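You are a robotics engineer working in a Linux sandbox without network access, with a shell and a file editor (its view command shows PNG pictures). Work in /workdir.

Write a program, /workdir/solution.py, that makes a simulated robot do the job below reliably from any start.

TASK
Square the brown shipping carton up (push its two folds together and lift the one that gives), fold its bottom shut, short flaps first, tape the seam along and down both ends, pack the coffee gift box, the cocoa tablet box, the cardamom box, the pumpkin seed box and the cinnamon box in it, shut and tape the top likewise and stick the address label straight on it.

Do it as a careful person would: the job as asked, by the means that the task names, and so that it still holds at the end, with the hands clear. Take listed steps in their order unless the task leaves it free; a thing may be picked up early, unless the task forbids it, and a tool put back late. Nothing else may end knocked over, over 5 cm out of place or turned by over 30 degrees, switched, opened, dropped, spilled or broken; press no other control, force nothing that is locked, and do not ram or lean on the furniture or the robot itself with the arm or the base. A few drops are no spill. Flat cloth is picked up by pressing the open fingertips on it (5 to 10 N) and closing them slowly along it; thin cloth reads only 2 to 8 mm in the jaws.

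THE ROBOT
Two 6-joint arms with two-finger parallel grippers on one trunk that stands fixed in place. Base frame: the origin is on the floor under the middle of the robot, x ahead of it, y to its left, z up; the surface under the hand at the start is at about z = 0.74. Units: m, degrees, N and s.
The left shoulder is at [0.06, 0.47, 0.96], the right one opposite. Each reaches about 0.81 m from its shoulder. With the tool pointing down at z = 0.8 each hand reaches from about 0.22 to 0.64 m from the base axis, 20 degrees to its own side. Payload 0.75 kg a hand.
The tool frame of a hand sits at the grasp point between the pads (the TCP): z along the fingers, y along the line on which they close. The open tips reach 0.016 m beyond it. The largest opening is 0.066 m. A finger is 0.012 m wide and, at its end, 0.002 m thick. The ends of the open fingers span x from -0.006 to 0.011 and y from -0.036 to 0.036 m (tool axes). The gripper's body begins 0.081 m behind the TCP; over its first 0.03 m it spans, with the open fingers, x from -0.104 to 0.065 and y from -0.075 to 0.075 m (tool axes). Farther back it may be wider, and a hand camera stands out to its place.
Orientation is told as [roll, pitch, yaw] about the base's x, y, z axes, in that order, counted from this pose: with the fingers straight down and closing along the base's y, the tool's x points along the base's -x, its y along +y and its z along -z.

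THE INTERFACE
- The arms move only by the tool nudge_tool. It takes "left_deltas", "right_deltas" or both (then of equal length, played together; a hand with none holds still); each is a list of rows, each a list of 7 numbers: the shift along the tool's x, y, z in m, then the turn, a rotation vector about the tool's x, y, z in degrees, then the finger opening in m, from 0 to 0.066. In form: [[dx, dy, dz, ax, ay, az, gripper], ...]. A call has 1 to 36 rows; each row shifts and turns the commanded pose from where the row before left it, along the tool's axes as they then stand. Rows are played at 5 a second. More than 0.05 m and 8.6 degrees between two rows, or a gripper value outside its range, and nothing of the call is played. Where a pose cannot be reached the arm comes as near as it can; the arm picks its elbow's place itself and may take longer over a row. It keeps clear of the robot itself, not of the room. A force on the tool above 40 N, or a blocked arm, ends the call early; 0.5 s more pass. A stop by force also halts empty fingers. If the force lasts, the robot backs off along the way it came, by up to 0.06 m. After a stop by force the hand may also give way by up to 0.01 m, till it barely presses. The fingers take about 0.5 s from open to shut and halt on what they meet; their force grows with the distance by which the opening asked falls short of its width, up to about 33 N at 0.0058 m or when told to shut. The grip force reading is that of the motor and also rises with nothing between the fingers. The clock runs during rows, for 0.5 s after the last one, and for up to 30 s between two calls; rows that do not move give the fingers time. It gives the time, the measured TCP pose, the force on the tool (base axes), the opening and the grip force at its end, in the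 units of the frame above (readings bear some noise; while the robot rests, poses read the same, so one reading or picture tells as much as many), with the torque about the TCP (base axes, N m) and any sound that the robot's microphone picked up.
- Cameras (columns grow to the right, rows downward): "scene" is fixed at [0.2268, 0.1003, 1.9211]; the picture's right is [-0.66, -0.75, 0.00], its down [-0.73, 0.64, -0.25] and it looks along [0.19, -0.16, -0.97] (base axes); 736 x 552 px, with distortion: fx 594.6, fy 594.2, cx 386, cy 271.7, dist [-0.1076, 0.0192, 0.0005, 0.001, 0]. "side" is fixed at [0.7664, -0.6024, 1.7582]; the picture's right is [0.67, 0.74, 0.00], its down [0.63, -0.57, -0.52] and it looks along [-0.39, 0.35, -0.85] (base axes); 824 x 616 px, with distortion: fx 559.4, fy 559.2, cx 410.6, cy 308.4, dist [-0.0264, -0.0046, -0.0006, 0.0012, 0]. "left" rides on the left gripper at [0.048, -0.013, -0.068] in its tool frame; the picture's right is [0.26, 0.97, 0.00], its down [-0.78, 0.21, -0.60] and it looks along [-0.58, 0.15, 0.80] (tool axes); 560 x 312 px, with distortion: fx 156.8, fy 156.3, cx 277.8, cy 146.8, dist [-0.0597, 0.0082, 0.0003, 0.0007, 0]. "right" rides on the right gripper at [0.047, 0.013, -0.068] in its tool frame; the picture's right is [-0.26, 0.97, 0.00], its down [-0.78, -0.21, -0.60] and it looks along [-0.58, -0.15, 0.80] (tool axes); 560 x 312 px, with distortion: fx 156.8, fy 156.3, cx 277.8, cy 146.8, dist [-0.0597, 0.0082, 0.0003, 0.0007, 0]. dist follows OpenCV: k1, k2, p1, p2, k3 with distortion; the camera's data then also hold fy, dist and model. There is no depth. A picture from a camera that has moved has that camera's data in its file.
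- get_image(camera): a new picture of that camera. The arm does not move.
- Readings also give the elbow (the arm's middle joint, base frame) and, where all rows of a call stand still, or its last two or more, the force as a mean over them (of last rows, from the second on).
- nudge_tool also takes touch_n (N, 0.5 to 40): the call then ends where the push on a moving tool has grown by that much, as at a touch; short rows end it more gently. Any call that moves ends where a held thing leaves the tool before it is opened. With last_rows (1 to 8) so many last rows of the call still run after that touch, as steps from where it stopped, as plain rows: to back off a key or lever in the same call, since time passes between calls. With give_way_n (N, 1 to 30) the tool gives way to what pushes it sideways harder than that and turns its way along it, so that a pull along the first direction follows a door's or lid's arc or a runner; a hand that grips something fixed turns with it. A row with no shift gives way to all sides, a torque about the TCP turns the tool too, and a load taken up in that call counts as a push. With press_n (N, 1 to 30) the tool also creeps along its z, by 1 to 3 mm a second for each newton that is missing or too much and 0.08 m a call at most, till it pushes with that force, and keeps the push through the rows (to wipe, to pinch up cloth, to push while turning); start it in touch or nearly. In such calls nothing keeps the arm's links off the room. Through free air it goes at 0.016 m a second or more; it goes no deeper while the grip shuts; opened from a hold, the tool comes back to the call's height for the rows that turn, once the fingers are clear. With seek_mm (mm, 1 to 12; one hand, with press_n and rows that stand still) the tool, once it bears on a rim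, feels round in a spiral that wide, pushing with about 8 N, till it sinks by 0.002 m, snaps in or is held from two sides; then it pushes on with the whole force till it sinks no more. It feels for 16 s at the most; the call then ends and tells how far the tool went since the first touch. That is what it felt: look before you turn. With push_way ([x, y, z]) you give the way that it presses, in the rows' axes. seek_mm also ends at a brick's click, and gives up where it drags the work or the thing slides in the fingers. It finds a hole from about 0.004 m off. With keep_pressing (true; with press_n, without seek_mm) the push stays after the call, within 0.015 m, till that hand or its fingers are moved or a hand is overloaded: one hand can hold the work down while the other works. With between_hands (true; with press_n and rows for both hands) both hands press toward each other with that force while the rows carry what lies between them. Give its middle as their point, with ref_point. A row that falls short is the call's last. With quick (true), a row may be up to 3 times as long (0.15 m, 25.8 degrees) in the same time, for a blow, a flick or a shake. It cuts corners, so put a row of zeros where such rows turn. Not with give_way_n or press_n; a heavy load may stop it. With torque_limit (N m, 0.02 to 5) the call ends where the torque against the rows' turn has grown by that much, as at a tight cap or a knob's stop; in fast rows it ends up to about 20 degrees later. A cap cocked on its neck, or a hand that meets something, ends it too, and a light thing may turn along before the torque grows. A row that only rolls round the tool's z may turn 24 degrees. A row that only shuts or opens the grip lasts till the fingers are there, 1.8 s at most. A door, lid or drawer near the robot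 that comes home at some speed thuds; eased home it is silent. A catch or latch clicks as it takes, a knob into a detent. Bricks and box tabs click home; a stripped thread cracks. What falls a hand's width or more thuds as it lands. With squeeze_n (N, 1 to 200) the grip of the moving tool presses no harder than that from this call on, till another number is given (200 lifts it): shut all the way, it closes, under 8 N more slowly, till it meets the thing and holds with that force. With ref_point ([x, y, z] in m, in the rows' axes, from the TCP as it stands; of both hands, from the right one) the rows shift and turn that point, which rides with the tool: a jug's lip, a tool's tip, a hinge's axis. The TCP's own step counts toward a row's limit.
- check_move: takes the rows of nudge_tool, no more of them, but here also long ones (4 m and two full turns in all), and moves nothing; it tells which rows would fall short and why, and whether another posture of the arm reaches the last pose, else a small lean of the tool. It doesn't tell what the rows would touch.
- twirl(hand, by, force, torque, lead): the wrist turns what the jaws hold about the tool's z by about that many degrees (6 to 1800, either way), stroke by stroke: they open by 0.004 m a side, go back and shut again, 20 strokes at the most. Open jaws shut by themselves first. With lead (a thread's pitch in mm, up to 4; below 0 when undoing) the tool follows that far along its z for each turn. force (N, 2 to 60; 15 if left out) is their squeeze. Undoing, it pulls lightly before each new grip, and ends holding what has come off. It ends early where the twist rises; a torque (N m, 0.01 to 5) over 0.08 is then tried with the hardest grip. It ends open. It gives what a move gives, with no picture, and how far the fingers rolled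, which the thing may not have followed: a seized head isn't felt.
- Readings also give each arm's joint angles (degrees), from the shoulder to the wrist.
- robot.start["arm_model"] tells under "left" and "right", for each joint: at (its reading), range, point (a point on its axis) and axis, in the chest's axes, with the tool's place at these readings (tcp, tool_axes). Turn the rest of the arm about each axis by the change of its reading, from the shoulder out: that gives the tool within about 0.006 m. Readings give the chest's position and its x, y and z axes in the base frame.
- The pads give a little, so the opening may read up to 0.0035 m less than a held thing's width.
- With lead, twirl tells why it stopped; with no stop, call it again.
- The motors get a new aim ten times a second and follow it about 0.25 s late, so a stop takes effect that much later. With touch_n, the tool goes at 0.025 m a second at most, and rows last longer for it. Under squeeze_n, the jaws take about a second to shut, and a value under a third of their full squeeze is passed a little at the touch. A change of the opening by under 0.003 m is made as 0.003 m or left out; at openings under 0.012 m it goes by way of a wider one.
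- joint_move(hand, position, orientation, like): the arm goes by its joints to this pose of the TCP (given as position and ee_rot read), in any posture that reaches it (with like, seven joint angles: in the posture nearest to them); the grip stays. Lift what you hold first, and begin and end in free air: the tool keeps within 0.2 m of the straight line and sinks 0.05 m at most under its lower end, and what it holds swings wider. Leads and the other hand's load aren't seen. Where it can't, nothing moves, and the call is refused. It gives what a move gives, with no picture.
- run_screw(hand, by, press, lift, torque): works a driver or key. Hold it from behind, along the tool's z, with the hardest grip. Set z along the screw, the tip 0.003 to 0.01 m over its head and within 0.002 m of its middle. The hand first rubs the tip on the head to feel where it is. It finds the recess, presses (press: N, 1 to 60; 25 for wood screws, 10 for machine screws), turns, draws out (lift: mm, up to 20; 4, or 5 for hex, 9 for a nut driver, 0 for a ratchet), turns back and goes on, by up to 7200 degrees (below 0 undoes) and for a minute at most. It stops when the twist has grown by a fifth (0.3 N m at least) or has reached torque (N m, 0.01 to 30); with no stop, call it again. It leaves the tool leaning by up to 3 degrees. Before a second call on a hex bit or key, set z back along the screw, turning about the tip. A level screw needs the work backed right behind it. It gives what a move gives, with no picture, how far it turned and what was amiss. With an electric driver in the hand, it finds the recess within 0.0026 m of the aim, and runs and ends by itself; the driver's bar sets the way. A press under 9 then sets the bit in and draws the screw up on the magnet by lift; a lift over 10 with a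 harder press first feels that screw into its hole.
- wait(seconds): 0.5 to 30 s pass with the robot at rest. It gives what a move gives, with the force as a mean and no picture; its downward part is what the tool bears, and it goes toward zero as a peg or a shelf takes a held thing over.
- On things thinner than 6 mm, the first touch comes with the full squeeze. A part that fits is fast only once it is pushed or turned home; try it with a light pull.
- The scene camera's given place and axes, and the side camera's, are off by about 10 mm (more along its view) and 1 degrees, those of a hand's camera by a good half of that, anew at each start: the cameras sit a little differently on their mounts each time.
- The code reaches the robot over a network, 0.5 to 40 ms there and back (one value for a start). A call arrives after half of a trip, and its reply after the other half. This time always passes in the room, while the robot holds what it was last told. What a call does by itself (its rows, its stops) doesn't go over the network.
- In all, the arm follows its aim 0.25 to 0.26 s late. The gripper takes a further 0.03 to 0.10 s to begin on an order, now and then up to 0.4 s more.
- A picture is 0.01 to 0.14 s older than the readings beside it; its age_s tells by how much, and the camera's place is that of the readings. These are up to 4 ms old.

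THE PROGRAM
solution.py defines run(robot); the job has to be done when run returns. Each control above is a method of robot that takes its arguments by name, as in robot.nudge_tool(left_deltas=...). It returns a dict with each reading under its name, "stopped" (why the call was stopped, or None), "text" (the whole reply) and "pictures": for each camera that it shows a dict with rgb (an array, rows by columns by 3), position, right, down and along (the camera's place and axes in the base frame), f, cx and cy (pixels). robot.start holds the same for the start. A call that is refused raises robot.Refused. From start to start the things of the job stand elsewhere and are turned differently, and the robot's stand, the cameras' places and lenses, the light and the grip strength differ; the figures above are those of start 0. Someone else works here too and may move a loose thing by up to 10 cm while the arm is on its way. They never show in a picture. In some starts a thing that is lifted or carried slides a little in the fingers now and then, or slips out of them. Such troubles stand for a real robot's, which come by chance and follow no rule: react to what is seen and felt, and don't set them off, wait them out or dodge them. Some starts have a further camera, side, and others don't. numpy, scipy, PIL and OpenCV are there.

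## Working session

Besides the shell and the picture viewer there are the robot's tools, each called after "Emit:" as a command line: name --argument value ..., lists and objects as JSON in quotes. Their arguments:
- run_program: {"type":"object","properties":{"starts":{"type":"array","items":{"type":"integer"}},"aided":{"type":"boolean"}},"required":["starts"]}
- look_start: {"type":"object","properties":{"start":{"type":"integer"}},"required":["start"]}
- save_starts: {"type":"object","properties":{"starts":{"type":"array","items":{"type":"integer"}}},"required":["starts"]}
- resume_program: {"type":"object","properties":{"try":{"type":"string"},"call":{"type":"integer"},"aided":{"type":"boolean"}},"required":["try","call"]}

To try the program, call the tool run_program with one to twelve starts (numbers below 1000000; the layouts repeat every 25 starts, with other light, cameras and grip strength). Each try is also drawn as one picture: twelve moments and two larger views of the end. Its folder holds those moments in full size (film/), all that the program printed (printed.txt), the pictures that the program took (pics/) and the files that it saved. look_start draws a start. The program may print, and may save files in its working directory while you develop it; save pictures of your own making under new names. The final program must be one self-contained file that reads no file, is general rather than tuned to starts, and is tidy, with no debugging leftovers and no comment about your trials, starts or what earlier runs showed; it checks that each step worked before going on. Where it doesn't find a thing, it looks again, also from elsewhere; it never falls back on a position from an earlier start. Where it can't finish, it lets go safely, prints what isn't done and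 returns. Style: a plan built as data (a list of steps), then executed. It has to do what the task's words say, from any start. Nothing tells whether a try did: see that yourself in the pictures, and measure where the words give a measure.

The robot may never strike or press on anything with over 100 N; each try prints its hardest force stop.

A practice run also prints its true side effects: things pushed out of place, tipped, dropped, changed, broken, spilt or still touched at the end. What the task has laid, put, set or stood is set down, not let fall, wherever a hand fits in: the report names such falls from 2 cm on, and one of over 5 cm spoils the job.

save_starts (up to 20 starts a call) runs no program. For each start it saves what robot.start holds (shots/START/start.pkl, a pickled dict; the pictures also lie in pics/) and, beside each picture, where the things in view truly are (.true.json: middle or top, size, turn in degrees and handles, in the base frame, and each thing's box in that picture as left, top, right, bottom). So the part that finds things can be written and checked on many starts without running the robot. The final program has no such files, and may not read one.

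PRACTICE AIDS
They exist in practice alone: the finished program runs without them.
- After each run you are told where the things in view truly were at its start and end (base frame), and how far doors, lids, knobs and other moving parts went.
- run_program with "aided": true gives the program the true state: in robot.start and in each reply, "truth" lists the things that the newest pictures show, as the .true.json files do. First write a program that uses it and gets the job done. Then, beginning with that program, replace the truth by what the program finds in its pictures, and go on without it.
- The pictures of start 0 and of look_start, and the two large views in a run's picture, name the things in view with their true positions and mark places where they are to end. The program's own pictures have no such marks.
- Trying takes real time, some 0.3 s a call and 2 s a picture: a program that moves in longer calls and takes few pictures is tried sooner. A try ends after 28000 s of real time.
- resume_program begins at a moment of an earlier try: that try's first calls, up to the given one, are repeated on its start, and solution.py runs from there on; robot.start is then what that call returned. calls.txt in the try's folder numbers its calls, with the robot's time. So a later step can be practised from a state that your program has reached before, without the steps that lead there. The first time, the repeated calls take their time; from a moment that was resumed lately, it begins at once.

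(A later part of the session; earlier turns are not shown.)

```bash
cd /workdir && python tools/build.py && wc -l solution.py && cp solution.py tmp/solution_142.py && rm -rf tmp/src_142 && cp -r src tmp/src_142 && sed -n 25,60p src/e_job.py && sed -n 60,100p src/g_fold.py
```

```text
undefined set()
unused set()
unread attributes set()
2139 lines; longest 142
2138 solution.py
        self.stroke = None  # of the tape gun
        self.gun_place = None  # the pose in which it was taken, till it lies there again

    def obstacles(self, names):
        """The blocks that those loose things take up; the label stands for its feeder."""
        bulk = {"address label": standing_feeder, "tape gun": partial(lying_gun, blocks=GUN_BULK)}
        return np.vstack([np.zeros((0, 4, 3))] + [bulk.get(name, self.loose[name].build)(*self.loose[name].value) for name in names])

    def all_but(self, name):
        return np.vstack([self.obstacles(self.loose.keys() - {name}), self.carton.blocks, [PLATE]])

    def room_for(self, site, left=None, right=None, margin=0.015, shunned=0 * X):
        """The nearest site to that one where the carton, and hands in those poses, are in reach and clear of the loose things.

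        It lies hardly any farther in the shunned direction."""
        hands = [(arm, pose) for arm, pose in zip(self.rig.arms.values(), (left, right)) if pose]
        blocks = np.vstack([Carton(site).blocks] + [hand_at(pose) for _, pose in hands])
        shifts = grid(np.arange(-0.08, 0.035, 0.01), np.arange(-0.08, 0.145, 0.01), [0])
        shifts = shifts[site.centre[0] + shifts[:, 0] > self.near_edge + 0.075]
        strain = vec(*(sum(arm.strain(shifted(pose, shift)) for arm, pose in hands) for shift in shifts))
        strain = strain + np.maximum(shifts @ shunned - 0.008, 0)
        room = np.minimum(clearance(blocks, np.vstack([self.obstacles(self.loose), [PLATE]]), shifts), margin)
        return site._replace(centre=site.centre + shifts[np.argmin(np.linalg.norm(shifts * (1.5, 1, 1), axis=1) + 3 * strain - 10 * room)])

    def inspect(self, *shapes, far=0.12, turn=32):
        """Look at the carton from both hands and from above, and keep the shape that suits best; returns the view from above."""
        self.rig.swing(*(Pose(vec(0.29, -0.02 - 0.33 * arm.sign, 1.09), rot_z(68 * arm.sign) @ DOWN, OPEN)
                         for arm in self.rig.arms.values()))
        views = [self.eyes.look(camera) for camera in ("scene", *SIDES)]

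        def fitted(shape, searched, reaches):
            search(searched, shape, around(shape, far, 0.01, turn, 4), 0.01, reaches)
            sightings = fit([(view, shape) for view in views], [shape, *(view.guesses[-1] for view in views[1:])], (10, 5, 3))
            report(self, shape, views, sightings)
            return match(sightings), shape

    require(all(card_shows(view, job.site, way * np.arange(0.05, 0.066, 0.005), np.arange(-0.05, 0.051, 0.005)) for way in (1, -1)),
            "a short flap has sprung back")


def pinching_long_flaps(site, up, gap):
    return [Pose(site.at(way * along, way * WIDTH / 2, up), aim(-Z * cos(tilt) - site.along * sin(tilt), x=way * site.along), gap)
            for way, along, tilt in ((1, 0.042, 30), (-1, 0.03, 0))]


def move_carton(job, site, shunned=0 * X):
    """Carry the carton by its long flaps to the site, unless it stands there or these are folded already."""
    rig, start, end, flaps = job.rig, job.site, job.room_for(site, shunned=shunned), job.carton.flaps
    if (norm(end.centre - start.centre) < 0.012 and abs(end.yaw - start.yaw) < 4) or flaps[:2].max() > 10:
        return
    pinch_flaps(rig, partial(pinching_long_flaps, start))
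    rig.follow([pinching_long_flaps(Site(v[:3], v[3], site.level), 0.129, 0)
                for v in np.linspace((*start.centre, start.yaw), (*end.centre, end.yaw), 6)], step=0.012, turn=5)
    set_down(rig, partial(pinching_long_flaps, end))
    job.inspect(Carton(end, flaps), Carton(start, flaps))
    require(norm(job.site.centre - end.centre) < 0.03 and abs(job.site.yaw - end.yaw) < 8, "the carton has not come to its place")


def bring_to_work_site(job):
    """Move the carton to where it is taped; farther from its shoulder the right arm could not lift the gun."""
    far_end = WORK_SITE.at(-LENGTH / 2, 0, 0)
    move_carton(job, WORK_SITE._replace(level=job.site.level), unit(flat(far_end - job.rig.right.shoulder)))


def leaning(site, back, out):
    """The left hand's axes, with its wrist by these angles toward the robot's end of the seam and toward the back wall."""
    return aim(-Z - tan(back) * site.along - tan(out) * site.across, y=site.across)


def on_long_flaps(site, angle, along, off=0):
    """The left fingertips on the back flap, so far along the seam, and the right ones on the middle of the front flap."""
    back, front = (on_flap(site.at(at, way * WIDTH / 2, LONG_HINGE), way * site.across, angle, 0.06, off + 0.003)
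                   for way, at in ((1, along), (-1, 0)))
    return (tips_at(back, leaning(site, 35, np.interp(angle, (0, 45, 90), (28, 22, 10))), 0),
            tips_at(front, pointing(site.yaw - 90, 56), 0))
```

Emit:
run_program --starts '[80011,80036,80061,80000,80001,80003]'

```text
start 80011: the program ran to its end; ended at 1791 s after 754 calls; force stops 0; side effects: none; picture: runs/142_start80011/film.png
truly, at the start (base frame, m): brown shipping carton middle [0.347, 0.177, 0.742], turned -88.0 degrees; coffee gift box middle [0.41, 0.563, 0.76], turned 61.0 degrees; brown shipping carton inside top [0.303, 0.176, 0.828], turned -88.0 degrees; cocoa tablet box middle [0.394, 0.373, 0.758], turned -125.0 degrees; cardamom box middle [0.296, 0.504, 0.755], turned -51.0 degrees; pumpkin seed box middle [0.347, -0.315, 0.756], turned 26.0 degrees; cinnamon box middle [0.487, -0.362, 0.754], turned -65.0 degrees; address label middle [0.62, 0.387, 0.815], turned -88.0 degrees; brown shipping carton back bottom flap middle [0.26, 0.004, 0.752], turned to 0.0 degrees (shut 90.0, open 0.0); brown shipping carton back wall middle [0.354, 0.008, 0.752], turned to 178.0 degrees (shut 90.0, open 0.0); brown shipping carton front bottom flap middle [0.254, 0.174, 0.742], turned to 0.0 degrees (shut 90.0, open 0.0); brown shipping carton back top flap middle [0.448, 0.011, 0.752], turned to 0.0 degrees (shut 90.0, open 0.0); brown shipping carton left bottom flap middle [0.256, 0.209, 0.749], turned to 0.0 degrees (shut 90.0, open 0.0); brown shipping carton left wall middle [0.346, 0.212, 0.749], turned to 2.0 degrees (shut 90.0, open 0.0); brown shipping carton front top flap middle [0.441, 0.181, 0.742], turned to 0.0 degrees (shut 90.0, open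 0.0); brown shipping carton left top flap middle [0.436, 0.216, 0.749], turned to 0.0 degrees (shut 90.0, open 0.0)
truly, at the end (base frame, m): brown shipping carton middle [0.338, -0.073, 0.792], turned 162.0 degrees; coffee gift box middle [0.406, -0.056, 0.767], turned -102.0 degrees; brown shipping carton inside top [0.364, 0.009, 0.748], turned 162.0 degrees; cocoa tablet box middle [0.296, -0.019, 0.765], turned -106.0 degrees; cardamom box middle [0.337, 0.063, 0.762], turned -107.0 degrees; pumpkin seed box middle [0.428, 0.028, 0.763], turned -109.0 degrees; cinnamon box middle [0.427, 0.021, 0.793], turned 74.0 degrees; address label middle [0.377, 0.044, 0.845], turned -107.0 degrees
truly, parts that move: brown shipping carton back bottom flap turns from 90 (shut) to 0 (open) degrees: 0 at the start, -4.3 to 90.4 on the way, 90 at the end; brown shipping carton back wall turns from 90 (shut) to 0 (open) degrees: 178 at the start, 45 to 178 on the way, 88.1 at the end; brown shipping carton front bottom flap turns from 90 (shut) to 0 (open) degrees: 0 at the start, -1.4 to 90.3 on the way, 90 at the end; brown shipping carton back top flap turns from 90 (shut) to 0 (open) degrees: 0 at the start, -1.5 to 90.3 on the way, 90.3 at the end; brown shipping carton left bottom flap turns from 90 (shut) to 0 (open) degrees: 0 at the start, -1.8 to 172 on the way, 89.7 at the end; brown shipping carton left wall turns from 90 (shut) to 0 (open) degrees: 2 at the start, 2 to 135 on the way, 91.9 at the end; brown shipping carton front top flap turns from 90 (shut) to 0 (open) degrees: 0 at the start, -7.4 to 90.3 on the way, 90.1 at the end; brown shipping carton left top flap turns from 90 (shut) to 0 (open) degrees: 0 at the start, -1.4 to 105.2 on the way,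 90 at the end
Trouble: the right arm cannot follow the way to [0.35 0.03 1.12]
Trouble: the tape does not run down both ends
Trouble: the right arm cannot follow the way to [ 0.38 -0.11  1.25]
The carton is packed, taped and labelled.

start 80036: the program ran to its end; ended at 1103 s after 470 calls; force stops 0; side effects: none; picture: runs/142_start80036/film.png
truly, at the start (base frame, m): brown shipping carton middle [0.347, 0.177, 0.742], turned -88.0 degrees; coffee gift box middle [0.41, 0.563, 0.76], turned 61.0 degrees; brown shipping carton inside top [0.303, 0.176, 0.828], turned -88.0 degrees; cocoa tablet box middle [0.394, 0.373, 0.758], turned -125.0 degrees; cardamom box middle [0.296, 0.504, 0.755], turned -51.0 degrees; pumpkin seed box middle [0.347, -0.315, 0.756], turned 26.0 degrees; cinnamon box middle [0.487, -0.362, 0.754], turned -65.0 degrees; address label middle [0.62, 0.387, 0.815], turned -88.0 degrees; brown shipping carton back wall middle [0.354, 0.008, 0.752], turned to 178.0 degrees (shut 90.0, open 0.0); brown shipping carton right wall middle [0.355, -0.028, 0.745], turned to 2.0 degrees (shut 90.0, open 0.0); brown shipping carton back bottom flap middle [0.26, 0.004, 0.752], turned to 0.0 degrees (shut 90.0, open 0.0); brown shipping carton back top flap middle [0.448, 0.011, 0.752], turned to 0.0 degrees (shut 90.0, open 0.0); brown shipping carton right bottom flap middle [0.266, -0.031, 0.745], turned to -0.0 degrees (shut 90.0, open 0.0); brown shipping carton right top flap middle [0.445, -0.024, 0.745], turned to -0.0 degrees (shut 90.0, open 0.0); red tape gun middle [0.458, -0.19, 0.769], turned 0.0 degrees; brown shipping carton front bottom flap middle [0.254, 0.174, 0.742], turned to 0.0 degrees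 (shut 90.0, open 0.0)
truly, at the end (base frame, m): brown shipping carton middle [0.354, -0.081, 0.792], turned 161.0 degrees; coffee gift box middle [0.424, -0.064, 0.767], turned -104.0 degrees; brown shipping carton inside top [0.382, 0.001, 0.748], turned 161.0 degrees; cocoa tablet box middle [0.323, -0.026, 0.765], turned -109.0 degrees; cardamom box middle [0.359, 0.054, 0.762], turned -109.0 degrees; pumpkin seed box middle [0.449, 0.023, 0.763], turned -110.0 degrees; cinnamon box middle [0.446, 0.012, 0.793], turned 72.0 degrees; address label middle [0.403, 0.036, 0.845], turned -109.0 degrees
truly, parts that move: brown shipping carton back wall turns from 90 (shut) to 0 (open) degrees: 178 at the start, 45 to 178 on the way, 88 at the end; brown shipping carton right wall turns from 90 (shut) to 0 (open) degrees: 2 at the start, 2 to 135 on the way, 92 at the end; brown shipping carton back bottom flap turns from 90 (shut) to 0 (open) degrees: 0 at the start, -5 to 90.4 on the way, 90 at the end; brown shipping carton back top flap turns from 90 (shut) to 0 (open) degrees: 0 at the start, -1.5 to 90.3 on the way, 90.3 at the end; brown shipping carton right bottom flap turns from 90 (shut) to 0 (open) degrees: -0 at the start, -0 to 172 on the way, 89.8 at the end; brown shipping carton right top flap turns from 90 (shut) to 0 (open) degrees: -0 at the start, -0 to 113.4 on the way, 90 at the end; brown shipping carton front bottom flap turns from 90 (shut) to 0 (open) degrees: 0 at the start, -2.1 to 90.4 on the way, 90 at the end; brown shipping carton left top flap turns from 90 (shut) to 0 (open) degrees: 0 at the start, -1.3 to 105.4 on the way, 90 at the end
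The carton is packed, taped and labelled.

start 80061: the program ran to its end; ended at 1118 s after 475 calls; force stops 0; side effects: none; picture: runs/142_start80061/film.png
truly, at the start (base frame, m): coffee gift box middle [0.41, 0.563, 0.76], turned 61.0 degrees; brown shipping carton inside top [0.303, 0.176, 0.828], turned -88.0 degrees; cocoa tablet box middle [0.394, 0.373, 0.758], turned -125.0 degrees; cardamom box middle [0.296, 0.504, 0.755], turned -51.0 degrees; pumpkin seed box middle [0.347, -0.315, 0.756], turned 26.0 degrees; cinnamon box middle [0.487, -0.362, 0.754], turned -65.0 degrees; address label middle [0.62, 0.387, 0.815], turned -88.0 degrees; brown shipping carton back bottom flap middle [0.26, 0.004, 0.752], turned to 0.0 degrees (shut 90.0, open 0.0); brown shipping carton back wall middle [0.354, 0.008, 0.752], turned to 178.0 degrees (shut 90.0, open 0.0); brown shipping carton right bottom flap middle [0.266, -0.031, 0.745], turned to -0.0 degrees (shut 90.0, open 0.0); brown shipping carton right wall middle [0.355, -0.028, 0.745], turned to 2.0 degrees (shut 90.0, open 0.0); brown shipping carton back top flap middle [0.448, 0.011, 0.752], turned to 0.0 degrees (shut 90.0, open 0.0); brown shipping carton right top flap middle [0.445, -0.024, 0.745], turned to -0.0 degrees (shut 90.0, open 0.0); brown shipping carton front bottom flap middle [0.254, 0.174, 0.742], turned to 0.0 degrees (shut 90.0, open 0.0); brown shipping carton left bottom flap middle [0.256, 0.209, 0.749], turned to 0.0 degrees (shut 90.0, open 0.0); brown shipping carton left wall middle [0.346, 0.212, 0.749], turned to 2.0 degrees (shut 90.0, open 0.0)
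truly, at the end (base frame, m): brown shipping carton middle [0.342, -0.07, 0.792], turned 157.0 degrees; coffee gift box middle [0.413, -0.054, 0.767], turned -110.0 degrees; brown shipping carton inside top [0.376, 0.01, 0.748], turned 157.0 degrees; cocoa tablet box middle [0.316, -0.012, 0.765], turned -113.0 degrees; cardamom box middle [0.356, 0.066, 0.762], turned -111.0 degrees; pumpkin seed box middle [0.449, 0.038, 0.763], turned -111.0 degrees; cinnamon box middle [0.444, 0.027, 0.793], turned 71.0 degrees; address label middle [0.394, 0.044, 0.845], turned -112.0 degrees
truly, parts that move: brown shipping carton back bottom flap turns from 90 (shut) to 0 (open) degrees: 0 at the start, -4.8 to 90.4 on the way, 90 at the end; brown shipping carton back wall turns from 90 (shut) to 0 (open) degrees: 178 at the start, 45 to 178 on the way, 88 at the end; brown shipping carton right bottom flap turns from 90 (shut) to 0 (open) degrees: -0 at the start, -0.8 to 168.6 on the way, 89.7 at the end; brown shipping carton right wall turns from 90 (shut) to 0 (open) degrees: 2 at the start, 2 to 135 on the way, 92 at the end; brown shipping carton back top flap turns from 90 (shut) to 0 (open) degrees: 0 at the start, -1.5 to 90.3 on the way, 90.3 at the end; brown shipping carton right top flap turns from 90 (shut) to 0 (open) degrees: -0 at the start, -0 to 112.8 on the way, 90 at the end; brown shipping carton front bottom flap turns from 90 (shut) to 0 (open) degrees: 0 at the start, -1.3 to 90.3 on the way, 90 at the end; brown shipping carton left bottom flap turns from 90 (shut) to 0 (open) degrees: 0 at the start, -1.6 to 170.6 on the way, 89.7 at the end
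The carton is packed, taped and labelled.

start 80000: the program ran to its end; ended at 1137 s after 496 calls; force stops 0; side effects: none; picture: runs/142_start80000/film.png
truly, at the start (base frame, m): brown shipping carton middle [0.47, -0.035, 0.742], turned -90.0 degrees; coffee gift box middle [0.403, 0.417, 0.76], turned -174.0 degrees; brown shipping carton inside top [0.425, -0.035, 0.828], turned -90.0 degrees; cocoa tablet box middle [0.345, 0.258, 0.758], turned -48.0 degrees; cardamom box middle [0.481, 0.371, 0.755], turned 174.0 degrees; pumpkin seed box middle [0.378, -0.599, 0.756], turned -132.0 degrees; cinnamon box middle [0.569, -0.592, 0.754], turned 11.0 degrees; address label middle [0.58, 0.21, 0.815], turned -90.0 degrees; brown shipping carton back bottom flap middle [0.376, -0.205, 0.752], turned to 0.0 degrees (shut 90.0, open 0.0); brown shipping carton back wall middle [0.47, -0.205, 0.752], turned to 178.0 degrees (shut 90.0, open 0.0); brown shipping carton right bottom flap middle [0.38, -0.24, 0.745], turned to -0.0 degrees (shut 90.0, open 0.0); brown shipping carton right wall middle [0.47, -0.24, 0.745], turned to 2.0 degrees (shut 90.0, open 0.0); brown shipping carton front bottom flap middle [0.376, -0.035, 0.742], turned to 0.0 degrees (shut 90.0, open 0.0); brown shipping carton left bottom flap middle [0.38, 0.0, 0.749], turned to 0.0 degrees (shut 90.0, open 0.0); brown shipping carton left wall middle [0.47, 0.0, 0.749], turned to 2.0 degrees (shut 90.0, open 0.0); brown shipping carton back top flap middle [0.564, -0.205, 0.752], turned to 0.0 degrees (shut 90.0, open 0.0)
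truly, at the end (base frame, m): brown shipping carton middle [0.386, -0.132, 0.792], turned 161.0 degrees; coffee gift box middle [0.454, -0.116, 0.767], turned -105.0 degrees; brown shipping carton inside top [0.414, -0.05, 0.748], turned 161.0 degrees; cocoa tablet box middle [0.349, -0.075, 0.765], turned -108.0 degrees; cardamom box middle [0.388, 0.006, 0.762], turned -109.0 degrees; pumpkin seed box middle [0.479, -0.024, 0.763], turned 72.0 degrees; cinnamon box middle [0.477, -0.034, 0.793], turned -106.0 degrees; address label middle [0.432, -0.013, 0.845], turned -109.0 degrees; red tape gun middle [0.486, -0.445, 0.769], turned -14.0 degrees
truly, parts that move: brown shipping carton back bottom flap turns from 90 (shut) to 0 (open) degrees: 0 at the start, -7.7 to 90.4 on the way, 90 at the end; brown shipping carton back wall turns from 90 (shut) to 0 (open) degrees: 178 at the start, 45 to 178 on the way, 88.1 at the end; brown shipping carton right bottom flap turns from 90 (shut) to 0 (open) degrees: -0 at the start, -0.1 to 172 on the way, 89.7 at the end; brown shipping carton right wall turns from 90 (shut) to 0 (open) degrees: 2 at the start, 2 to 135 on the way, 91.9 at the end; brown shipping carton front bottom flap turns from 90 (shut) to 0 (open) degrees: 0 at the start, -0.8 to 90.3 on the way, 90 at the end; brown shipping carton left bottom flap turns from 90 (shut) to 0 (open) degrees: 0 at the start, -0.7 to 172 on the way, 89.7 at the end; brown shipping carton left wall turns from 90 (shut) to 0 (open) degrees: 2 at the start, 2 to 135 on the way, 92 at the end; brown shipping carton back top flap turns from 90 (shut) to 0 (open) degrees: 0 at the start, -1.2 to 90.3 on the way, 90.3 at the end
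Trouble: the coffee gift box is not between the fingers
The carton is packed, taped and labelled.

start 80001: the program ran to its end; ended at 1085 s after 463 calls; force stops 0; side effects: none; picture: runs/142_start80001/film.png
truly, at the start (base frame, m): coffee gift box middle [0.525, 0.216, 0.76], turned -79.0 degrees; brown shipping carton inside top [0.396, 0.017, 0.828], turned -90.0 degrees; cocoa tablet box middle [0.59, 0.426, 0.758], turned 82.0 degrees; cardamom box middle [0.403, 0.319, 0.755], turned 40.0 degrees; pumpkin seed box middle [0.46, -0.545, 0.756], turned 85.0 degrees; cinnamon box middle [0.633, -0.53, 0.754], turned -90.0 degrees; address label middle [0.705, 0.259, 0.815], turned -93.0 degrees; brown shipping carton back bottom flap middle [0.346, -0.153, 0.752], turned to 0.0 degrees (shut 90.0, open 0.0); brown shipping carton left bottom flap middle [0.351, 0.052, 0.749], turned to 0.0 degrees (shut 90.0, open 0.0); brown shipping carton right bottom flap middle [0.35, -0.188, 0.745], turned to -0.0 degrees (shut 90.0, open 0.0); brown shipping carton left wall middle [0.441, 0.052, 0.749], turned to 2.0 degrees (shut 90.0, open 0.0); brown shipping carton back wall middle [0.44, -0.153, 0.752], turned to 178.0 degrees (shut 90.0, open 0.0); brown shipping carton right wall middle [0.44, -0.189, 0.745], turned to 2.0 degrees (shut 90.0, open 0.0); brown shipping carton front bottom flap middle [0.347, 0.017, 0.742], turned to 0.0 degrees (shut 90.0, open 0.0); brown shipping carton left top flap middle [0.531, 0.051, 0.749], turned to 0.0 degrees (shut 90.0, open 0.0); brown shipping carton back top flap middle [0.534, -0.154, 0.752], turned to 0.0 degrees (shut 90.0, open 0.0)
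truly, at the end (base frame, m): brown shipping carton middle [0.381, -0.122, 0.792], turned 156.0 degrees; coffee gift box middle [0.453, -0.109, 0.767], turned -115.0 degrees; brown shipping carton inside top [0.416, -0.042, 0.748], turned 156.0 degrees; cocoa tablet box middle [0.353, -0.063, 0.765], turned 65.0 degrees; cardamom box middle [0.393, 0.015, 0.762], turned 64.0 degrees; pumpkin seed box middle [0.487, -0.026, 0.763], turned -114.0 degrees; cinnamon box middle [0.482, -0.034, 0.793], turned -109.0 degrees; address label middle [0.435, -0.006, 0.845], turned -114.0 degrees
truly, parts that move: brown shipping carton back bottom flap turns from 90 (shut) to 0 (open) degrees: 0 at the start, -8.5 to 90.4 on the way, 90 at the end; brown shipping carton left bottom flap turns from 90 (shut) to 0 (open) degrees: 0 at the start, -0.3 to 172 on the way, 89.7 at the end; brown shipping carton right bottom flap turns from 90 (shut) to 0 (open) degrees: -0 at the start, -0 to 172 on the way, 89.8 at the end; brown shipping carton left wall turns from 90 (shut) to 0 (open) degrees: 2 at the start, 2 to 135 on the way, 92 at the end; brown shipping carton back wall turns from 90 (shut) to 0 (open) degrees: 178 at the start, 45 to 178 on the way, 88 at the end; brown shipping carton right wall turns from 90 (shut) to 0 (open) degrees: 2 at the start, 2 to 135 on the way, 92 at the end; brown shipping carton front bottom flap turns from 90 (shut) to 0 (open) degrees: 0 at the start, -1.2 to 90.3 on the way, 90 at the end; brown shipping carton left top flap turns from 90 (shut) to 0 (open) degrees: 0 at the start, -1.3 to 107.7 on the way, 90 at the end
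The carton is packed, taped and labelled.

start 80003: the program ran to its end; ended at 1107 s after 476 calls; force stops 0; side effects: none; picture: runs/142_start80003/film.png
truly, at the start (base frame, m): brown shipping carton middle [0.47, 0.015, 0.742], turned -90.0 degrees; coffee gift box middle [0.33, 0.209, 0.76], turned 105.0 degrees; brown shipping carton inside top [0.425, 0.015, 0.828], turned -90.0 degrees; cocoa tablet box middle [0.479, 0.252, 0.758], turned -159.0 degrees; cardamom box middle [0.404, 0.396, 0.755], turned 61.0 degrees; pumpkin seed box middle [0.425, -0.576, 0.756], turned 176.0 degrees; cinnamon box middle [0.587, -0.537, 0.754], turned 99.0 degrees; address label middle [0.58, 0.26, 0.815], turned -90.0 degrees; brown shipping carton back bottom flap middle [0.376, -0.155, 0.752], turned to 0.0 degrees (shut 90.0, open 0.0); brown shipping carton right bottom flap middle [0.38, -0.19, 0.745], turned to -0.0 degrees (shut 90.0, open 0.0); brown shipping carton back wall middle [0.47, -0.155, 0.752], turned to 178.0 degrees (shut 90.0, open 0.0); brown shipping carton right wall middle [0.47, -0.19, 0.745], turned to 2.0 degrees (shut 90.0, open 0.0); brown shipping carton back top flap middle [0.564, -0.155, 0.752], turned to 0.0 degrees (shut 90.0, open 0.0); brown shipping carton front bottom flap middle [0.376, 0.015, 0.742], turned to 0.0 degrees (shut 90.0, open 0.0); brown shipping carton right top flap middle [0.56, -0.19, 0.745], turned to -0.0 degrees (shut 90.0, open 0.0); label feeder middle [0.606, 0.26, 0.777], turned -90.0 degrees
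truly, at the end (base frame, m): brown shipping carton middle [0.371, -0.134, 0.792], turned 159.0 degrees; coffee gift box middle [0.442, -0.124, 0.767], turned -108.0 degrees; brown shipping carton inside top [0.403, -0.053, 0.748], turned 159.0 degrees; cocoa tablet box middle [0.335, -0.082, 0.765], turned 68.0 degrees; cardamom box middle [0.376, -0.003, 0.762], turned 70.0 degrees; pumpkin seed box middle [0.471, -0.037, 0.763], turned 68.0 degrees; cinnamon box middle [0.467, -0.048, 0.793], turned 74.0 degrees; address label middle [0.42, -0.016, 0.845], turned -110.0 degrees
truly, parts that move: brown shipping carton back bottom flap turns from 90 (shut) to 0 (open) degrees: 0 at the start, -5.2 to 90.4 on the way, 90 at the end; brown shipping carton right bottom flap turns from 90 (shut) to 0 (open) degrees: -0 at the start, -0.1 to 172 on the way, 89.7 at the end; brown shipping carton back wall turns from 90 (shut) to 0 (open) degrees: 178 at the start, 45 to 178 on the way, 88.1 at the end; brown shipping carton right wall turns from 90 (shut) to 0 (open) degrees: 2 at the start, 2 to 135 on the way, 91.9 at the end; brown shipping carton back top flap turns from 90 (shut) to 0 (open) degrees: 0 at the start, -0.3 to 90.3 on the way, 90.3 at the end; brown shipping carton front bottom flap turns from 90 (shut) to 0 (open) degrees: 0 at the start, -1.6 to 90.3 on the way, 90 at the end; brown shipping carton right top flap turns from 90 (shut) to 0 (open) degrees: -0 at the start, -0.1 to 109.4 on the way, 90 at the end; brown shipping carton left top flap turns from 90 (shut) to 0 (open) degrees: 0 at the start, -1.4 to 106.5 on the way, 90 at the end
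The carton is packed, taped and labelled.
```

```bash
cd /workdir && cat tools/ends.py | head -40; cat runs/142_start80011/printed.txt; sed -n 1,260p src/h_tape.py
```

```text
"""ends.py RUN first last: per try, the tape's tails (bottom near/far, top near/far), the packed carton and the last scene picture"""
import sys,glob,os,re,json,cv2,numpy as np
runs=[r for k in sys.argv[1].split(',') for r in sorted(glob.glob('/workdir/runs/%s_start*'%k))][int(sys.argv[2]):int(sys.argv[3])]
only=len(sys.argv)>4; rows=[]; S=130
for r in runs:
    P={(int(f.split('_')[0]),f.split('_')[1][:-4]) for f in os.listdir(r+'/pics') if f.endswith('.png')}
    im=lambda n,c:cv2.imread('%s/pics/%03d_%s.png'%(r,n,c))
    checks=[n for n,c in sorted(P) if c=='left' and (n+1,'right') in P and (n-1,'scene') not in P and any((n-k,'scene') in P for k in (2,3,4)) and n>100]
    def crop(n,c): return cv2.resize(im(n,c)[115:255,160:340] if c=='left' else im(n,c)[115:255,210:390],(160,S))
    def top(n,half=0.17):
        j=json.load(open('%s/pics/%03d_scene.json'%(r,n))); x=im(n,'scene'); d=np.array([.42,-.03,.82])-j['position']; z=d@j['along']
        u,v=j['cx']+j['f']*(d@j['right'])/z,j['cy']+j['f']*(d@j['down'])/z; k=j['f']*half/z; h=S/2
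        return cv2.warpAffine(x,np.array([[h/k,0,h-u*h/k],[0,h/k,h-v*h/k]]),(S,S),flags=cv2.INTER_CUBIC)
    scenes=sorted(n for n,c in P if c=='scene'); pre=[n for n in scenes if checks and n<checks[-1]]
    lone=[n for n,c in sorted(P) if c=='right' and (n-1,'left') not in P and checks and n<checks[-1]]
    three=[n for n in pre if (n+1,'left') in P and (n+2,'right') in P]
    packed=[n for n in three if n>max(m for m in lone if m<three[-1])][0] if three else scenes[-1]
    if only: row=cv2.resize(im(packed+2,'right')[0:312,120:440],(200,195))
    else:
        row=[crop(n+k,c) for n in ([checks[0],checks[-1]] if checks else []) for k,c in ((0,'left'),(1,'right'))]
        row=np.hstack(row+[np.zeros((S,160,3),np.uint8)]*(4-len(row))+[top(packed),top(scenes[-1])])
    if only: S=200; row=top(packed,0.15)
    cv2.putText(row,r[-4:]+('' if only else ' '+str(checks)),(4,14),0,.45,(255,255,255),2); rows.append(row)
if only: rows+=[0*rows[0]]*(-len(rows)%6); rows=[np.hstack(rows[i:i+6]) for i in range(0,len(rows),6)]
cv2.imwrite('/workdir/tmp/m.png',np.vstack(rows))
Trouble: the right arm cannot follow the way to [0.35 0.03 1.12]
Trouble: the tape does not run down both ends
Trouble: the right arm cannot follow the way to [ 0.38 -0.11  1.25]
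The carton is packed, taped and labelled.


# --------------------------------------------------------------------------- the tape gun

GRIP = Pose(vec(0.045, 0, 0), DOWN @ rot_z(180))  # the tool on the gun's handle
ROLLER, ROLLER_RADIUS = vec(0.2293, -0.031, 0), 0.0173
OVER_FLAPS = 1.06  # at this height the roller passes over standing flaps
STIFFNESS = 500  # of the arm that holds the gun, in N/m
END, TOP = vec(LENGTH / 2, LONG_HINGE) + SHEET / 2 + ROLLER_RADIUS  # where the roller's axis runs
TWIST = vec(0.001, 0, 0, 0, 0, 2.5)  # a small shift and turn of the gun in the fingers
DRAWN_OUT = vec(0.004, 0, 0, 0, 0, 0)  # of them by the pull of the tape
HANGING_HIGH = Posture((20, 0, 65, 0, 25, 0), 0)  # the gun hangs beside the carton, with the wrist bent down
HANGING_MIDWAY = Posture((20, -12, 112, 0, -20, 0), 0)  # and bent up
HANGING_LOW = Posture((20, 0, 118, 0, -28, 0), 0)


def on_gun(arm, gun):
    """The pose in which to take the lying gun, as near to its direction as the wrist rolls."""
    point = gun.centre + GRIP.p[0] * heading(gun.yaw) + (GUN_LEVEL - 0.002) * Z
    poses = (Pose(point, rot_z(gun.yaw - turn) @ GRIP.R, 0.055) for turn in range(360))
    return next(pose for pose in poses if -167 < arm.joints_for(arm.eased(pose))[5] < 0)


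def rolling_up(arm, grasp):
    """Poses that stand the gun up on its roller, since held level it would twist out of the fingers."""
    yaw, foot, poses, pitch = yaw_of(grasp.R[:, 0]), vec(0.193, -0.036, -0.029), [], 0
    for roll, least in ((0, 12), (6, 24), (16, 34), (30, 42), (45, 48), (60, 52), (75, 56), (90, 60)):
        for pitch in range(max(pitch, least), 90):
            axes = rot_z(yaw) @ rot_y(pitch) @ rot_x(roll)
            drawn = foot[0] * (1 - cos(pitch)) + (grasp.p[0] - 0.4) * ramp(roll, 0, 30)
            pose = Pose(grasp.p + (rot_z(yaw) - axes) @ foot - drawn * heading(yaw), axes @ GRIP.R, 0)
            if -171 < arm.joints_for(pose, vec(0, 0, 0, 45, 90, -170))[5] < 0:
                break
        poses.append(pose)
    return poses


def with_roller_at(point, yaw, pitch, slip=(0,) * 6):
    """The tool's pose with the roller at the point and the handle rising from it toward yaw."""
    axes = rot_z(yaw + 180) @ rot_x(90) @ rot_z(-pitch)
    return Pose(point - axes @ (ROLLER - GRIP.p + slip[:3]), axes @ rotation(slip[3:]).T @ GRIP.R, 0)


def roller_of(tool):
    return tool.p + tool.R @ GRIP.R.T @ (ROLLER - GRIP.p)


def holds_gun(arm):
    return 0.017 < arm.gap < 0.028


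def take_gun(job):
    rig, arm = job.rig, job.rig.right
    job.hover_over("tape gun", arm, partial(on_gun, arm), 0.07)
    grasp = on_gun(arm, job.loose["tape gun"])
    rig.move(right=backed(grasp, 0.033), step=0.012)
    rig.move(right=grasp, step=0.008)
    rig.settle("right")
    rig.grip(right=0)
    inhand('shut')
    require(holds_gun(arm), "the gun's handle is not between the fingers")
    rising = rolling_up(arm, grasp)
    rig.move(right=rising, step=0.012, turn=4)
    job.taken, job.gun_place = Taken(arm, "tape gun", grasp), job.gun_place or grasp
    inhand('rolled')
    rig.move(right=shifted(rising[-1], 0.07 * Z))
    rig.settle("right")
    inhand('up')
    require(holds_gun(arm), "the tape gun has slipped from the fingers")
    rig.move(right=with_roller_at(vec(0.48, -0.4, 1), 165, 75), step=0.02, turn=5)
    rig.move(right=HANGING_HIGH, step=0.02, turn=5, by_joints=True)
    inhand('high')
    rig.leap(arm, HANGING_LOW)
    rig.settle("right")
    inhand('low')
    require(holds_gun(arm), "the tape gun has slipped from the fingers")


def held_gun(tool, *slip):
    axes = tool.R @ GRIP.R.T @ rotation(slip[3:])
    return placed(GUN_TAPE, tool.p + axes @ (slip[:3] - GRIP.p), axes)


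class Stroke:
    """Leads the roller over the carton. A stage is a place along and up, the gun's pitch, a push along the seam and a weight."""

    def __init__(self, job):
        self.job, self.rig, self.arm = job, job.rig, job.rig.right
        self.slip = vec(-0.005, 0, 0, 0, 3, 0)  # how the gun is shifted and turned in the fingers
        self.high = 0  # how far the arm runs above its goal

    def look(self):
        """Measure the slip from above and from the left hand."""
        gun = Shape(partial(held_gun, self.arm.pose), ("tape", "not tape"), self.slip, (0.004, 0.003, 0.004, 1, 5, 2))
        views = self.job.glance(), self.job.eyes.look("left")
        require(views[0], "the carton is not where it was")
        sightings = fit([(view, gun) for view in views], [gun], (24, 12, 5, 3))
        inhand('measured %s %s' % (mm((rotation(gun.value[3:]) @ (gun.value[:3] - GRIP.p + ROLLER)) @ GRIP.R), ['%.2f' % match([s]) for s in sightings]))
        require(match(sightings) > 0.2, "the tape gun does not hang as it should")
        self.slip = gun.value

    def pose(self, along, up, pitch, push=0, weight=0):
        force, loose = vec(push, -weight), vec(-sin(pitch + 9), cos(pitch + 9))  # the handle gives this way in the fingers
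        bend, site = force @ loose / 280, self.job.site
        along, up = vec(along, up - self.high) + force / STIFFNESS + bend * loose
        aside = 0.0004 * abs(push) - 0.0008 * max(weight, 0) + 0.001 + 0.003 * ramp(along, 0.1, 0.14)  # the arm gives sideways too
        return with_roller_at(site.at(along, aside, up), site.yaw, pitch - np.degrees(bend / 0.187), self.slip)

    def fly(self, *stages):
        self.rig.move(right=[self.pose(*stage) for stage in stages], step=0.012)

    def roll(self, *stages):
        """Go slowly through the stages; returns what was heard."""
        del self.rig.sounds[:]
        self.rig.move(right=[self.pose(*stage) for stage in stages], step=0.004, turn=3, rest=0)
        rolled('', stages[-1])
        return self.rig.sounds

    def lay(self, stage):
        """Roll along the top, and bear down harder till tape is heard to come off; returns whether it is."""
        for _ in range(4):
            heard = self.roll(stage)
            if self.arm.lag[2] > 0.024:  # the gun has slid out of the fingers a little
                self.slip = self.slip + 2 * DRAWN_OUT
            if "rip" in heard:
                return True
            self.high += 0.004
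        return False

    def twist(self, weak, firm):
        """Allow for so many twists of the gun in a weak grip and in a firm one."""
        self.slip = self.slip + TWIST * np.interp(self.arm.squeeze, (18, 33), (weak, firm))

    def bear(self, stage, force):
        """Roll along a wall; returns whether tape is heard to come off.

        The gun twists away in the fingers, so the hand turns after it till then, or till the arm feels the force."""
        way = np.sign(stage[3])
        for _ in range(6):
            if "rip" in self.roll(stage) or -way * self.arm.lag @ self.job.site.along > force / STIFFNESS or abs(self.slip[5]) > 33:
                break
            self.twist(way, way)
        return "rip" in self.rig.sounds


def tape_far_end(job):
    """Roll the tape up the far end and over the edge."""
    stroke = job.stroke = Stroke(job)
    stroke.fly((-0.18, 0.1, 85))
    job.rig.settle("right")
    stroke.look()
    stroke.fly((-END - 0.035, 0.015, 85), (-END - 0.008, 0.02, 85))
    hanging, caught = stroke.slip, []
    stroke.twist(3.5, 0)
    for up, pitch in ((0.02, 84), (0.038, 83), (0.056, 82)):
        stroke.high = max(stroke.arm.lag[2], -0.02)
        caught.append(stroke.bear((-END, up, pitch, 10), 5.5))
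    require(any(caught), "the tape has not caught on the carton")
    stroke.slip = hanging
    stuck = "rip" in stroke.roll((-END, 0.058, 82, 1), (-END + 0.003, TOP + 0.015, 83), (-0.116, TOP + 0.02, 83))
    stroke.slip = hanging + DRAWN_OUT
    stroke.look()
    stroke.high = 0
    (stroke.roll if stuck else stroke.lay)((-0.116, TOP, 80, 0, 6))
    require(stroke.lay((-0.09, TOP, 76, 0.5, 5)), "the tape has not caught on the flaps")


def beside_seam(site, up):
    return tips_at(site.at(0.02, 0.066, LONG_HINGE + up), aim(-Z - 0.75 * site.across - 0.7 * site.along, y=site.across), 0)


def tape_seam(job):
    """Make way with the left hand, and roll the tape along the seam."""
    rig, site, stroke = job.rig, job.site, job.stroke
    rig.move(left=shifted(rig.left.goal, 0.065 * Z), step=0.008)
    rig.move(left=[on_seam(site, 0.04, 0.03, 0.066, 0, 32, 20), beside_seam(site, 0.04)])
    rig.move(left=beside_seam(site, -0.019), step=0.008)
    for along, pitch in zip(np.linspace(-0.06, 0.095, 6), np.linspace(69, 34, 6)):
        require(stroke.lay((along, TOP, pitch, 1.5, 4)), "the tape does not stick along the seam")
    job.glance()


def tape_near_end(job):
    """Roll the tape over the edge and down the near end, and cut it."""
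    stroke = job.stroke
    stroke.roll((0.12, TOP, 33, 2.5, 3), (END, TOP, 32, 3), (END + 0.006, TOP - 0.01, 30, 2))
    stroke.high = stroke.arm.lag[2]
    stroke.roll((END, 0.038, 30, -5.5, 1))
    stroke.twist(-6, -2.5)
    for up in (0.038, 0.022, 0.006):
        stroke.bear((END, up, 30, -5.5, 1), 4.3)
    cut = any("snap" in stroke.roll((END + out, up, pitch, -3, -1))  # the blade cuts only a taut tape
              for out, up, pitch in ((0, 0.018, 38), (0, 0.015, 46), (0, 0.012, 52), (0, 0.009, 58), (0.01, 0.004, 62),
                                     (0.025, 0, 66), (0.04, -0.004, 66), (0.055, -0.008, 66)))
    stroke.fly((END + 0.045, 0.012, 60), (END + 0.045, 0.11, 60))
    job.rig.move(left=backed(beside_seam(job.site, 0.02), 0.08))
    require(cut or "snap" in job.rig.sounds, "the tape has not been cut")


def put_gun_back(job):
    """Lay the gun down where it was taken; if it slips out on the way, it is left to be retrieved."""
    rig, arm, site = job.rig, job.rig.right, job.site
    rig.swing(left=PARKED)
    if arm.q[4] < 45:
        if roller_of(arm.pose)[2] > OVER_FLAPS - 0.03:
            rig.move(right=HANGING_MIDWAY, step=0.02, turn=5, by_joints=True)
        else:
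            rig.move(right=with_roller_at(flat(site.at(-0.03, -0.12, 0)) + OVER_FLAPS * Z, site.yaw, 80), step=0.02, turn=5)
        rig.move(right=HANGING_LOW, step=0.02, turn=5, by_joints=True)
        rig.leap(arm, HANGING_HIGH)
    laid = shifted(job.gun_place, 0.002 * Z - 0.012 * job.gun_place.R[:, 0], 0)  # taping draws the gun out of the fingers
    rising = rolling_up(arm, laid)
    rig.move(right=[with_roller_at(vec(0.48, -0.4, 1), 165, 75), shifted(rising[-1], 0.07 * Z)], step=0.02, turn=5)
    rig.settle("right")
    inhand('over')
    if holds_gun(arm):
        rig.move(right=rising[::-1] + [laid], step=0.012, turn=4)
        inhand('laid')
        job.gun_place = None if holds_gun(arm) else job.gun_place
        rig.grip(right=0.055)
        rig.move(right=backed(arm.goal, 0.12), step=0.015)
    job.taken = None
    arm.trim[:] = 0
    rig.swing(right=PARKED)


def taped(view, site, places):
    """Whether the seam's line differs in colour from the card beside it, at each of those places (along, up)."""
    lanes = np.array([[site.at(along, across, up) for across in (-0.016, -0.005, 0.005, 0.016, -0.055, 0.055)] for along, up in places])
    colours = view.sample(view.colours, view.project(lanes.reshape(-1, 3)).reshape(len(lanes), -1, 2))
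    contrast = np.linalg.norm(colours[:, :4].mean(1) - colours[:, 4:].mean(1), axis=1)
    log('   orange', contrast.round(2))
    keep(view)
    return contrast > 0.065


def check_tape(job):
    """Look at either half of the tape from a hand, and at the seam from above too, since tape may shine."""
    above, site = job.glance(), job.site
    require(above, "the carton is not where it was")
    job.rig.swing(*(Pose(site.at(way * 0.22, way * 0.13, 0.09), rot_z(site.yaw + 52 + way * 90) @ DOWN, OPEN) for way in (1, -1)))
    views = [job.eyes.look(side) for side in SIDES]
    job.rig.swing(PARKED, PARKED)
    for view, way in zip(views, (1, -1)):
        carton = Carton(site, SHUT, 0, 0)
        fit([(view, carton)], [carton], (6, 3))
        seam = [(way * along, LONG_HINGE) for along in np.arange(0.01, 0.12, 0.02)]
        tail = [(way * (LENGTH + SHEET) / 2, up) for up in (0.038, 0.028, 0.017, 0.004)]
        require(all(taped(above, site, seam) | taped(view, carton.site, seam)), "the seam is not taped all along")
        require(all(taped(view, carton.site, tail)), "the tape does not run down both ends")
```

```bash
cd /workdir && python tools/ends.py 142 0 6; cat src/z_plan.py; sed -n 1,5p runs/142_start80011/calls.txt | cut -c1-200
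```

```text
# --------------------------------------------------------------------------- after a mishap

def withdraw(job, arm):
    """Lift a hand clear of the carton; one that carries nothing is opened and drawn back first."""
    if job.taken and job.taken.arm is arm:
        lowest = roller_of(arm.pose)[2] - 0.04 if job.taken.name == "tape gun" else arm.tips[2]
    else:
        job.rig.grip(**{arm.side: min(arm.gap + 0.025, OPEN)})
        job.rig.move_one(arm, backed(arm.goal, 0.025), step=0.008)
        lowest = arm.tips[2]
    job.rig.move_one(arm, shifted(arm.goal, max(1.02 - lowest, 0) * Z), step=0.012)


def put_back(job):
    """Lay down what a hand still holds where it was taken."""
    if not job.taken:
        return
    arm, name, pose = job.taken
    if name == "tape gun" and holds_gun(arm):
        put_gun_back(job)
    elif name == "address label" or arm.gap > 0.01:
        job.rig.swing_one(arm, shifted(pose, 0.12 * Z, 0))
        job.rig.move_one(arm, pose._replace(gap=0), step=0.008)
        job.rig.move_one(arm, [pose, backed(pose, 0.06), shifted(backed(pose, 0.06), 0.1 * Z)], step=0.008)
    job.taken = None
    arm.trim[:] = 0


def park(job):
    job.rig.swing(*(None if job.taken and job.taken.arm is arm else PARKED for arm in job.rig.arms.values()))


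def let_go(job):
    """Get both hands empty and out of the way, as far as that can be done."""
    rig = job.rig
    moves = [partial(withdraw, job, arm) for arm in rig.arms.values() if norm(arm.goal_q - PARKED.q) > 1]
    for move in moves + [partial(put_back, job), partial(park, job)]:
        try:
            move()
        except (Trouble, rig.robot.Refused) as trouble:
            print("While letting go:", trouble)


def review(job):
    """Find out afresh where the carton is and how its flaps stand."""
    require(not job.taken, "a hand is not empty")
    site = job.site
    if site.level == LYING:
        shapes = [Carton(site._replace(opening=angle), wall_doubt=6) for angle in (2, 12, 24)] + [Carton(FIRST_SITE, wall_doubt=12)]
    else:
        shapes = [Carton(site, flaps, 8, 8) for flaps in (UP, (10, 10, 40, 40), (10, 10, 90, 90), SHUT)]
    job.inspect(*shapes, far=0.18, turn=44)
    job.rig.swing(PARKED, PARKED)


# --------------------------------------------------------------------------- the plan

ATTEMPTS = 4
PACKING_SITE = Site(vec(0.4, 0, 0), 157, ON_BOTTOM)
SLOTS = {"coffee gift box": Slot(-0.056, -0.038, 0, 22, (25, -17)),
         "cocoa tablet box": Slot(0.056, -0.038, 0, 22, (0,)),
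         "cardamom box": Slot(0.045, 0.036, 0, 20, (6,)),
         "pumpkin seed box": Slot(-0.052, 0.036, 0, 20, (24, -20)),
         "cinnamon box": Slot(-0.052, 0.03, 0.032, 16, (21, -20))}
TAPING = [take_gun, tape_far_end, tape_seam, tape_near_end, put_gun_back, check_tape]

# Each stage begins and ends with empty hands. After a mishap it begins anew, and steps that are done pass by themselves.
PLAN = [("find the things", [survey]),
        ("square the carton up", [make_room, open_carton, stand_carton_up, square_carton]),
        ("fold the bottom's short flaps", [fold_bottom_short_flaps]),
        ("shut and tape the bottom", [retrieve_gun, bring_to_work_site, fold_long_flaps, *TAPING]),
        ("turn the carton over", [retrieve_gun, partial(roll_carton, site=Site(vec(0.4, -0.025, 0), 162, ON_END), grip=(-0.025, 0.012)),
                                  partial(roll_carton, site=PACKING_SITE, grip=(-0.036, 0.025)),
                                  partial(move_carton, site=PACKING_SITE)]),
        *((f"pack the {name}", [partial(pack_box, name=name, slot=slot)]) for name, slot in SLOTS.items()),
        ("shut and tape the top", [retrieve_gun, bring_to_work_site, partial(fold_top_short_flaps, along=0.06),
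                                   partial(fold_long_flaps, along=0.06), *TAPING]),
        ("stick the label on", [take_label, stick_label]),
        ("rub the label on", [rub_label]),
        ("have the tape gun lie in its place", [retrieve_gun])]


def carry_out(job, steps):
    """Go through the steps of a stage, anew after each mishap; returns whether they have all worked."""
    for attempt in range(ATTEMPTS):
        try:
            if attempt and survey not in steps:
                review(job)
            for step in steps:
                step(job)
            return True
        except Exception as trouble:
            print("Trouble:", trouble)
            let_go(job)
    return False


def run(robot):
    job = Job(robot)
    for index, (_, steps) in enumerate(PLAN):
        if not carry_out(job, steps):
            print("Not done:", "; ".join(name for name, _ in PLAN[index:]))
            return
    print("The carton is packed, taped and labelled.")
1 6.3 s nudge_tool
2 7.0 s joint_move
3 7.8 s joint_move
4 7.8 s get_image
5 19.1 s nudge_tool
```

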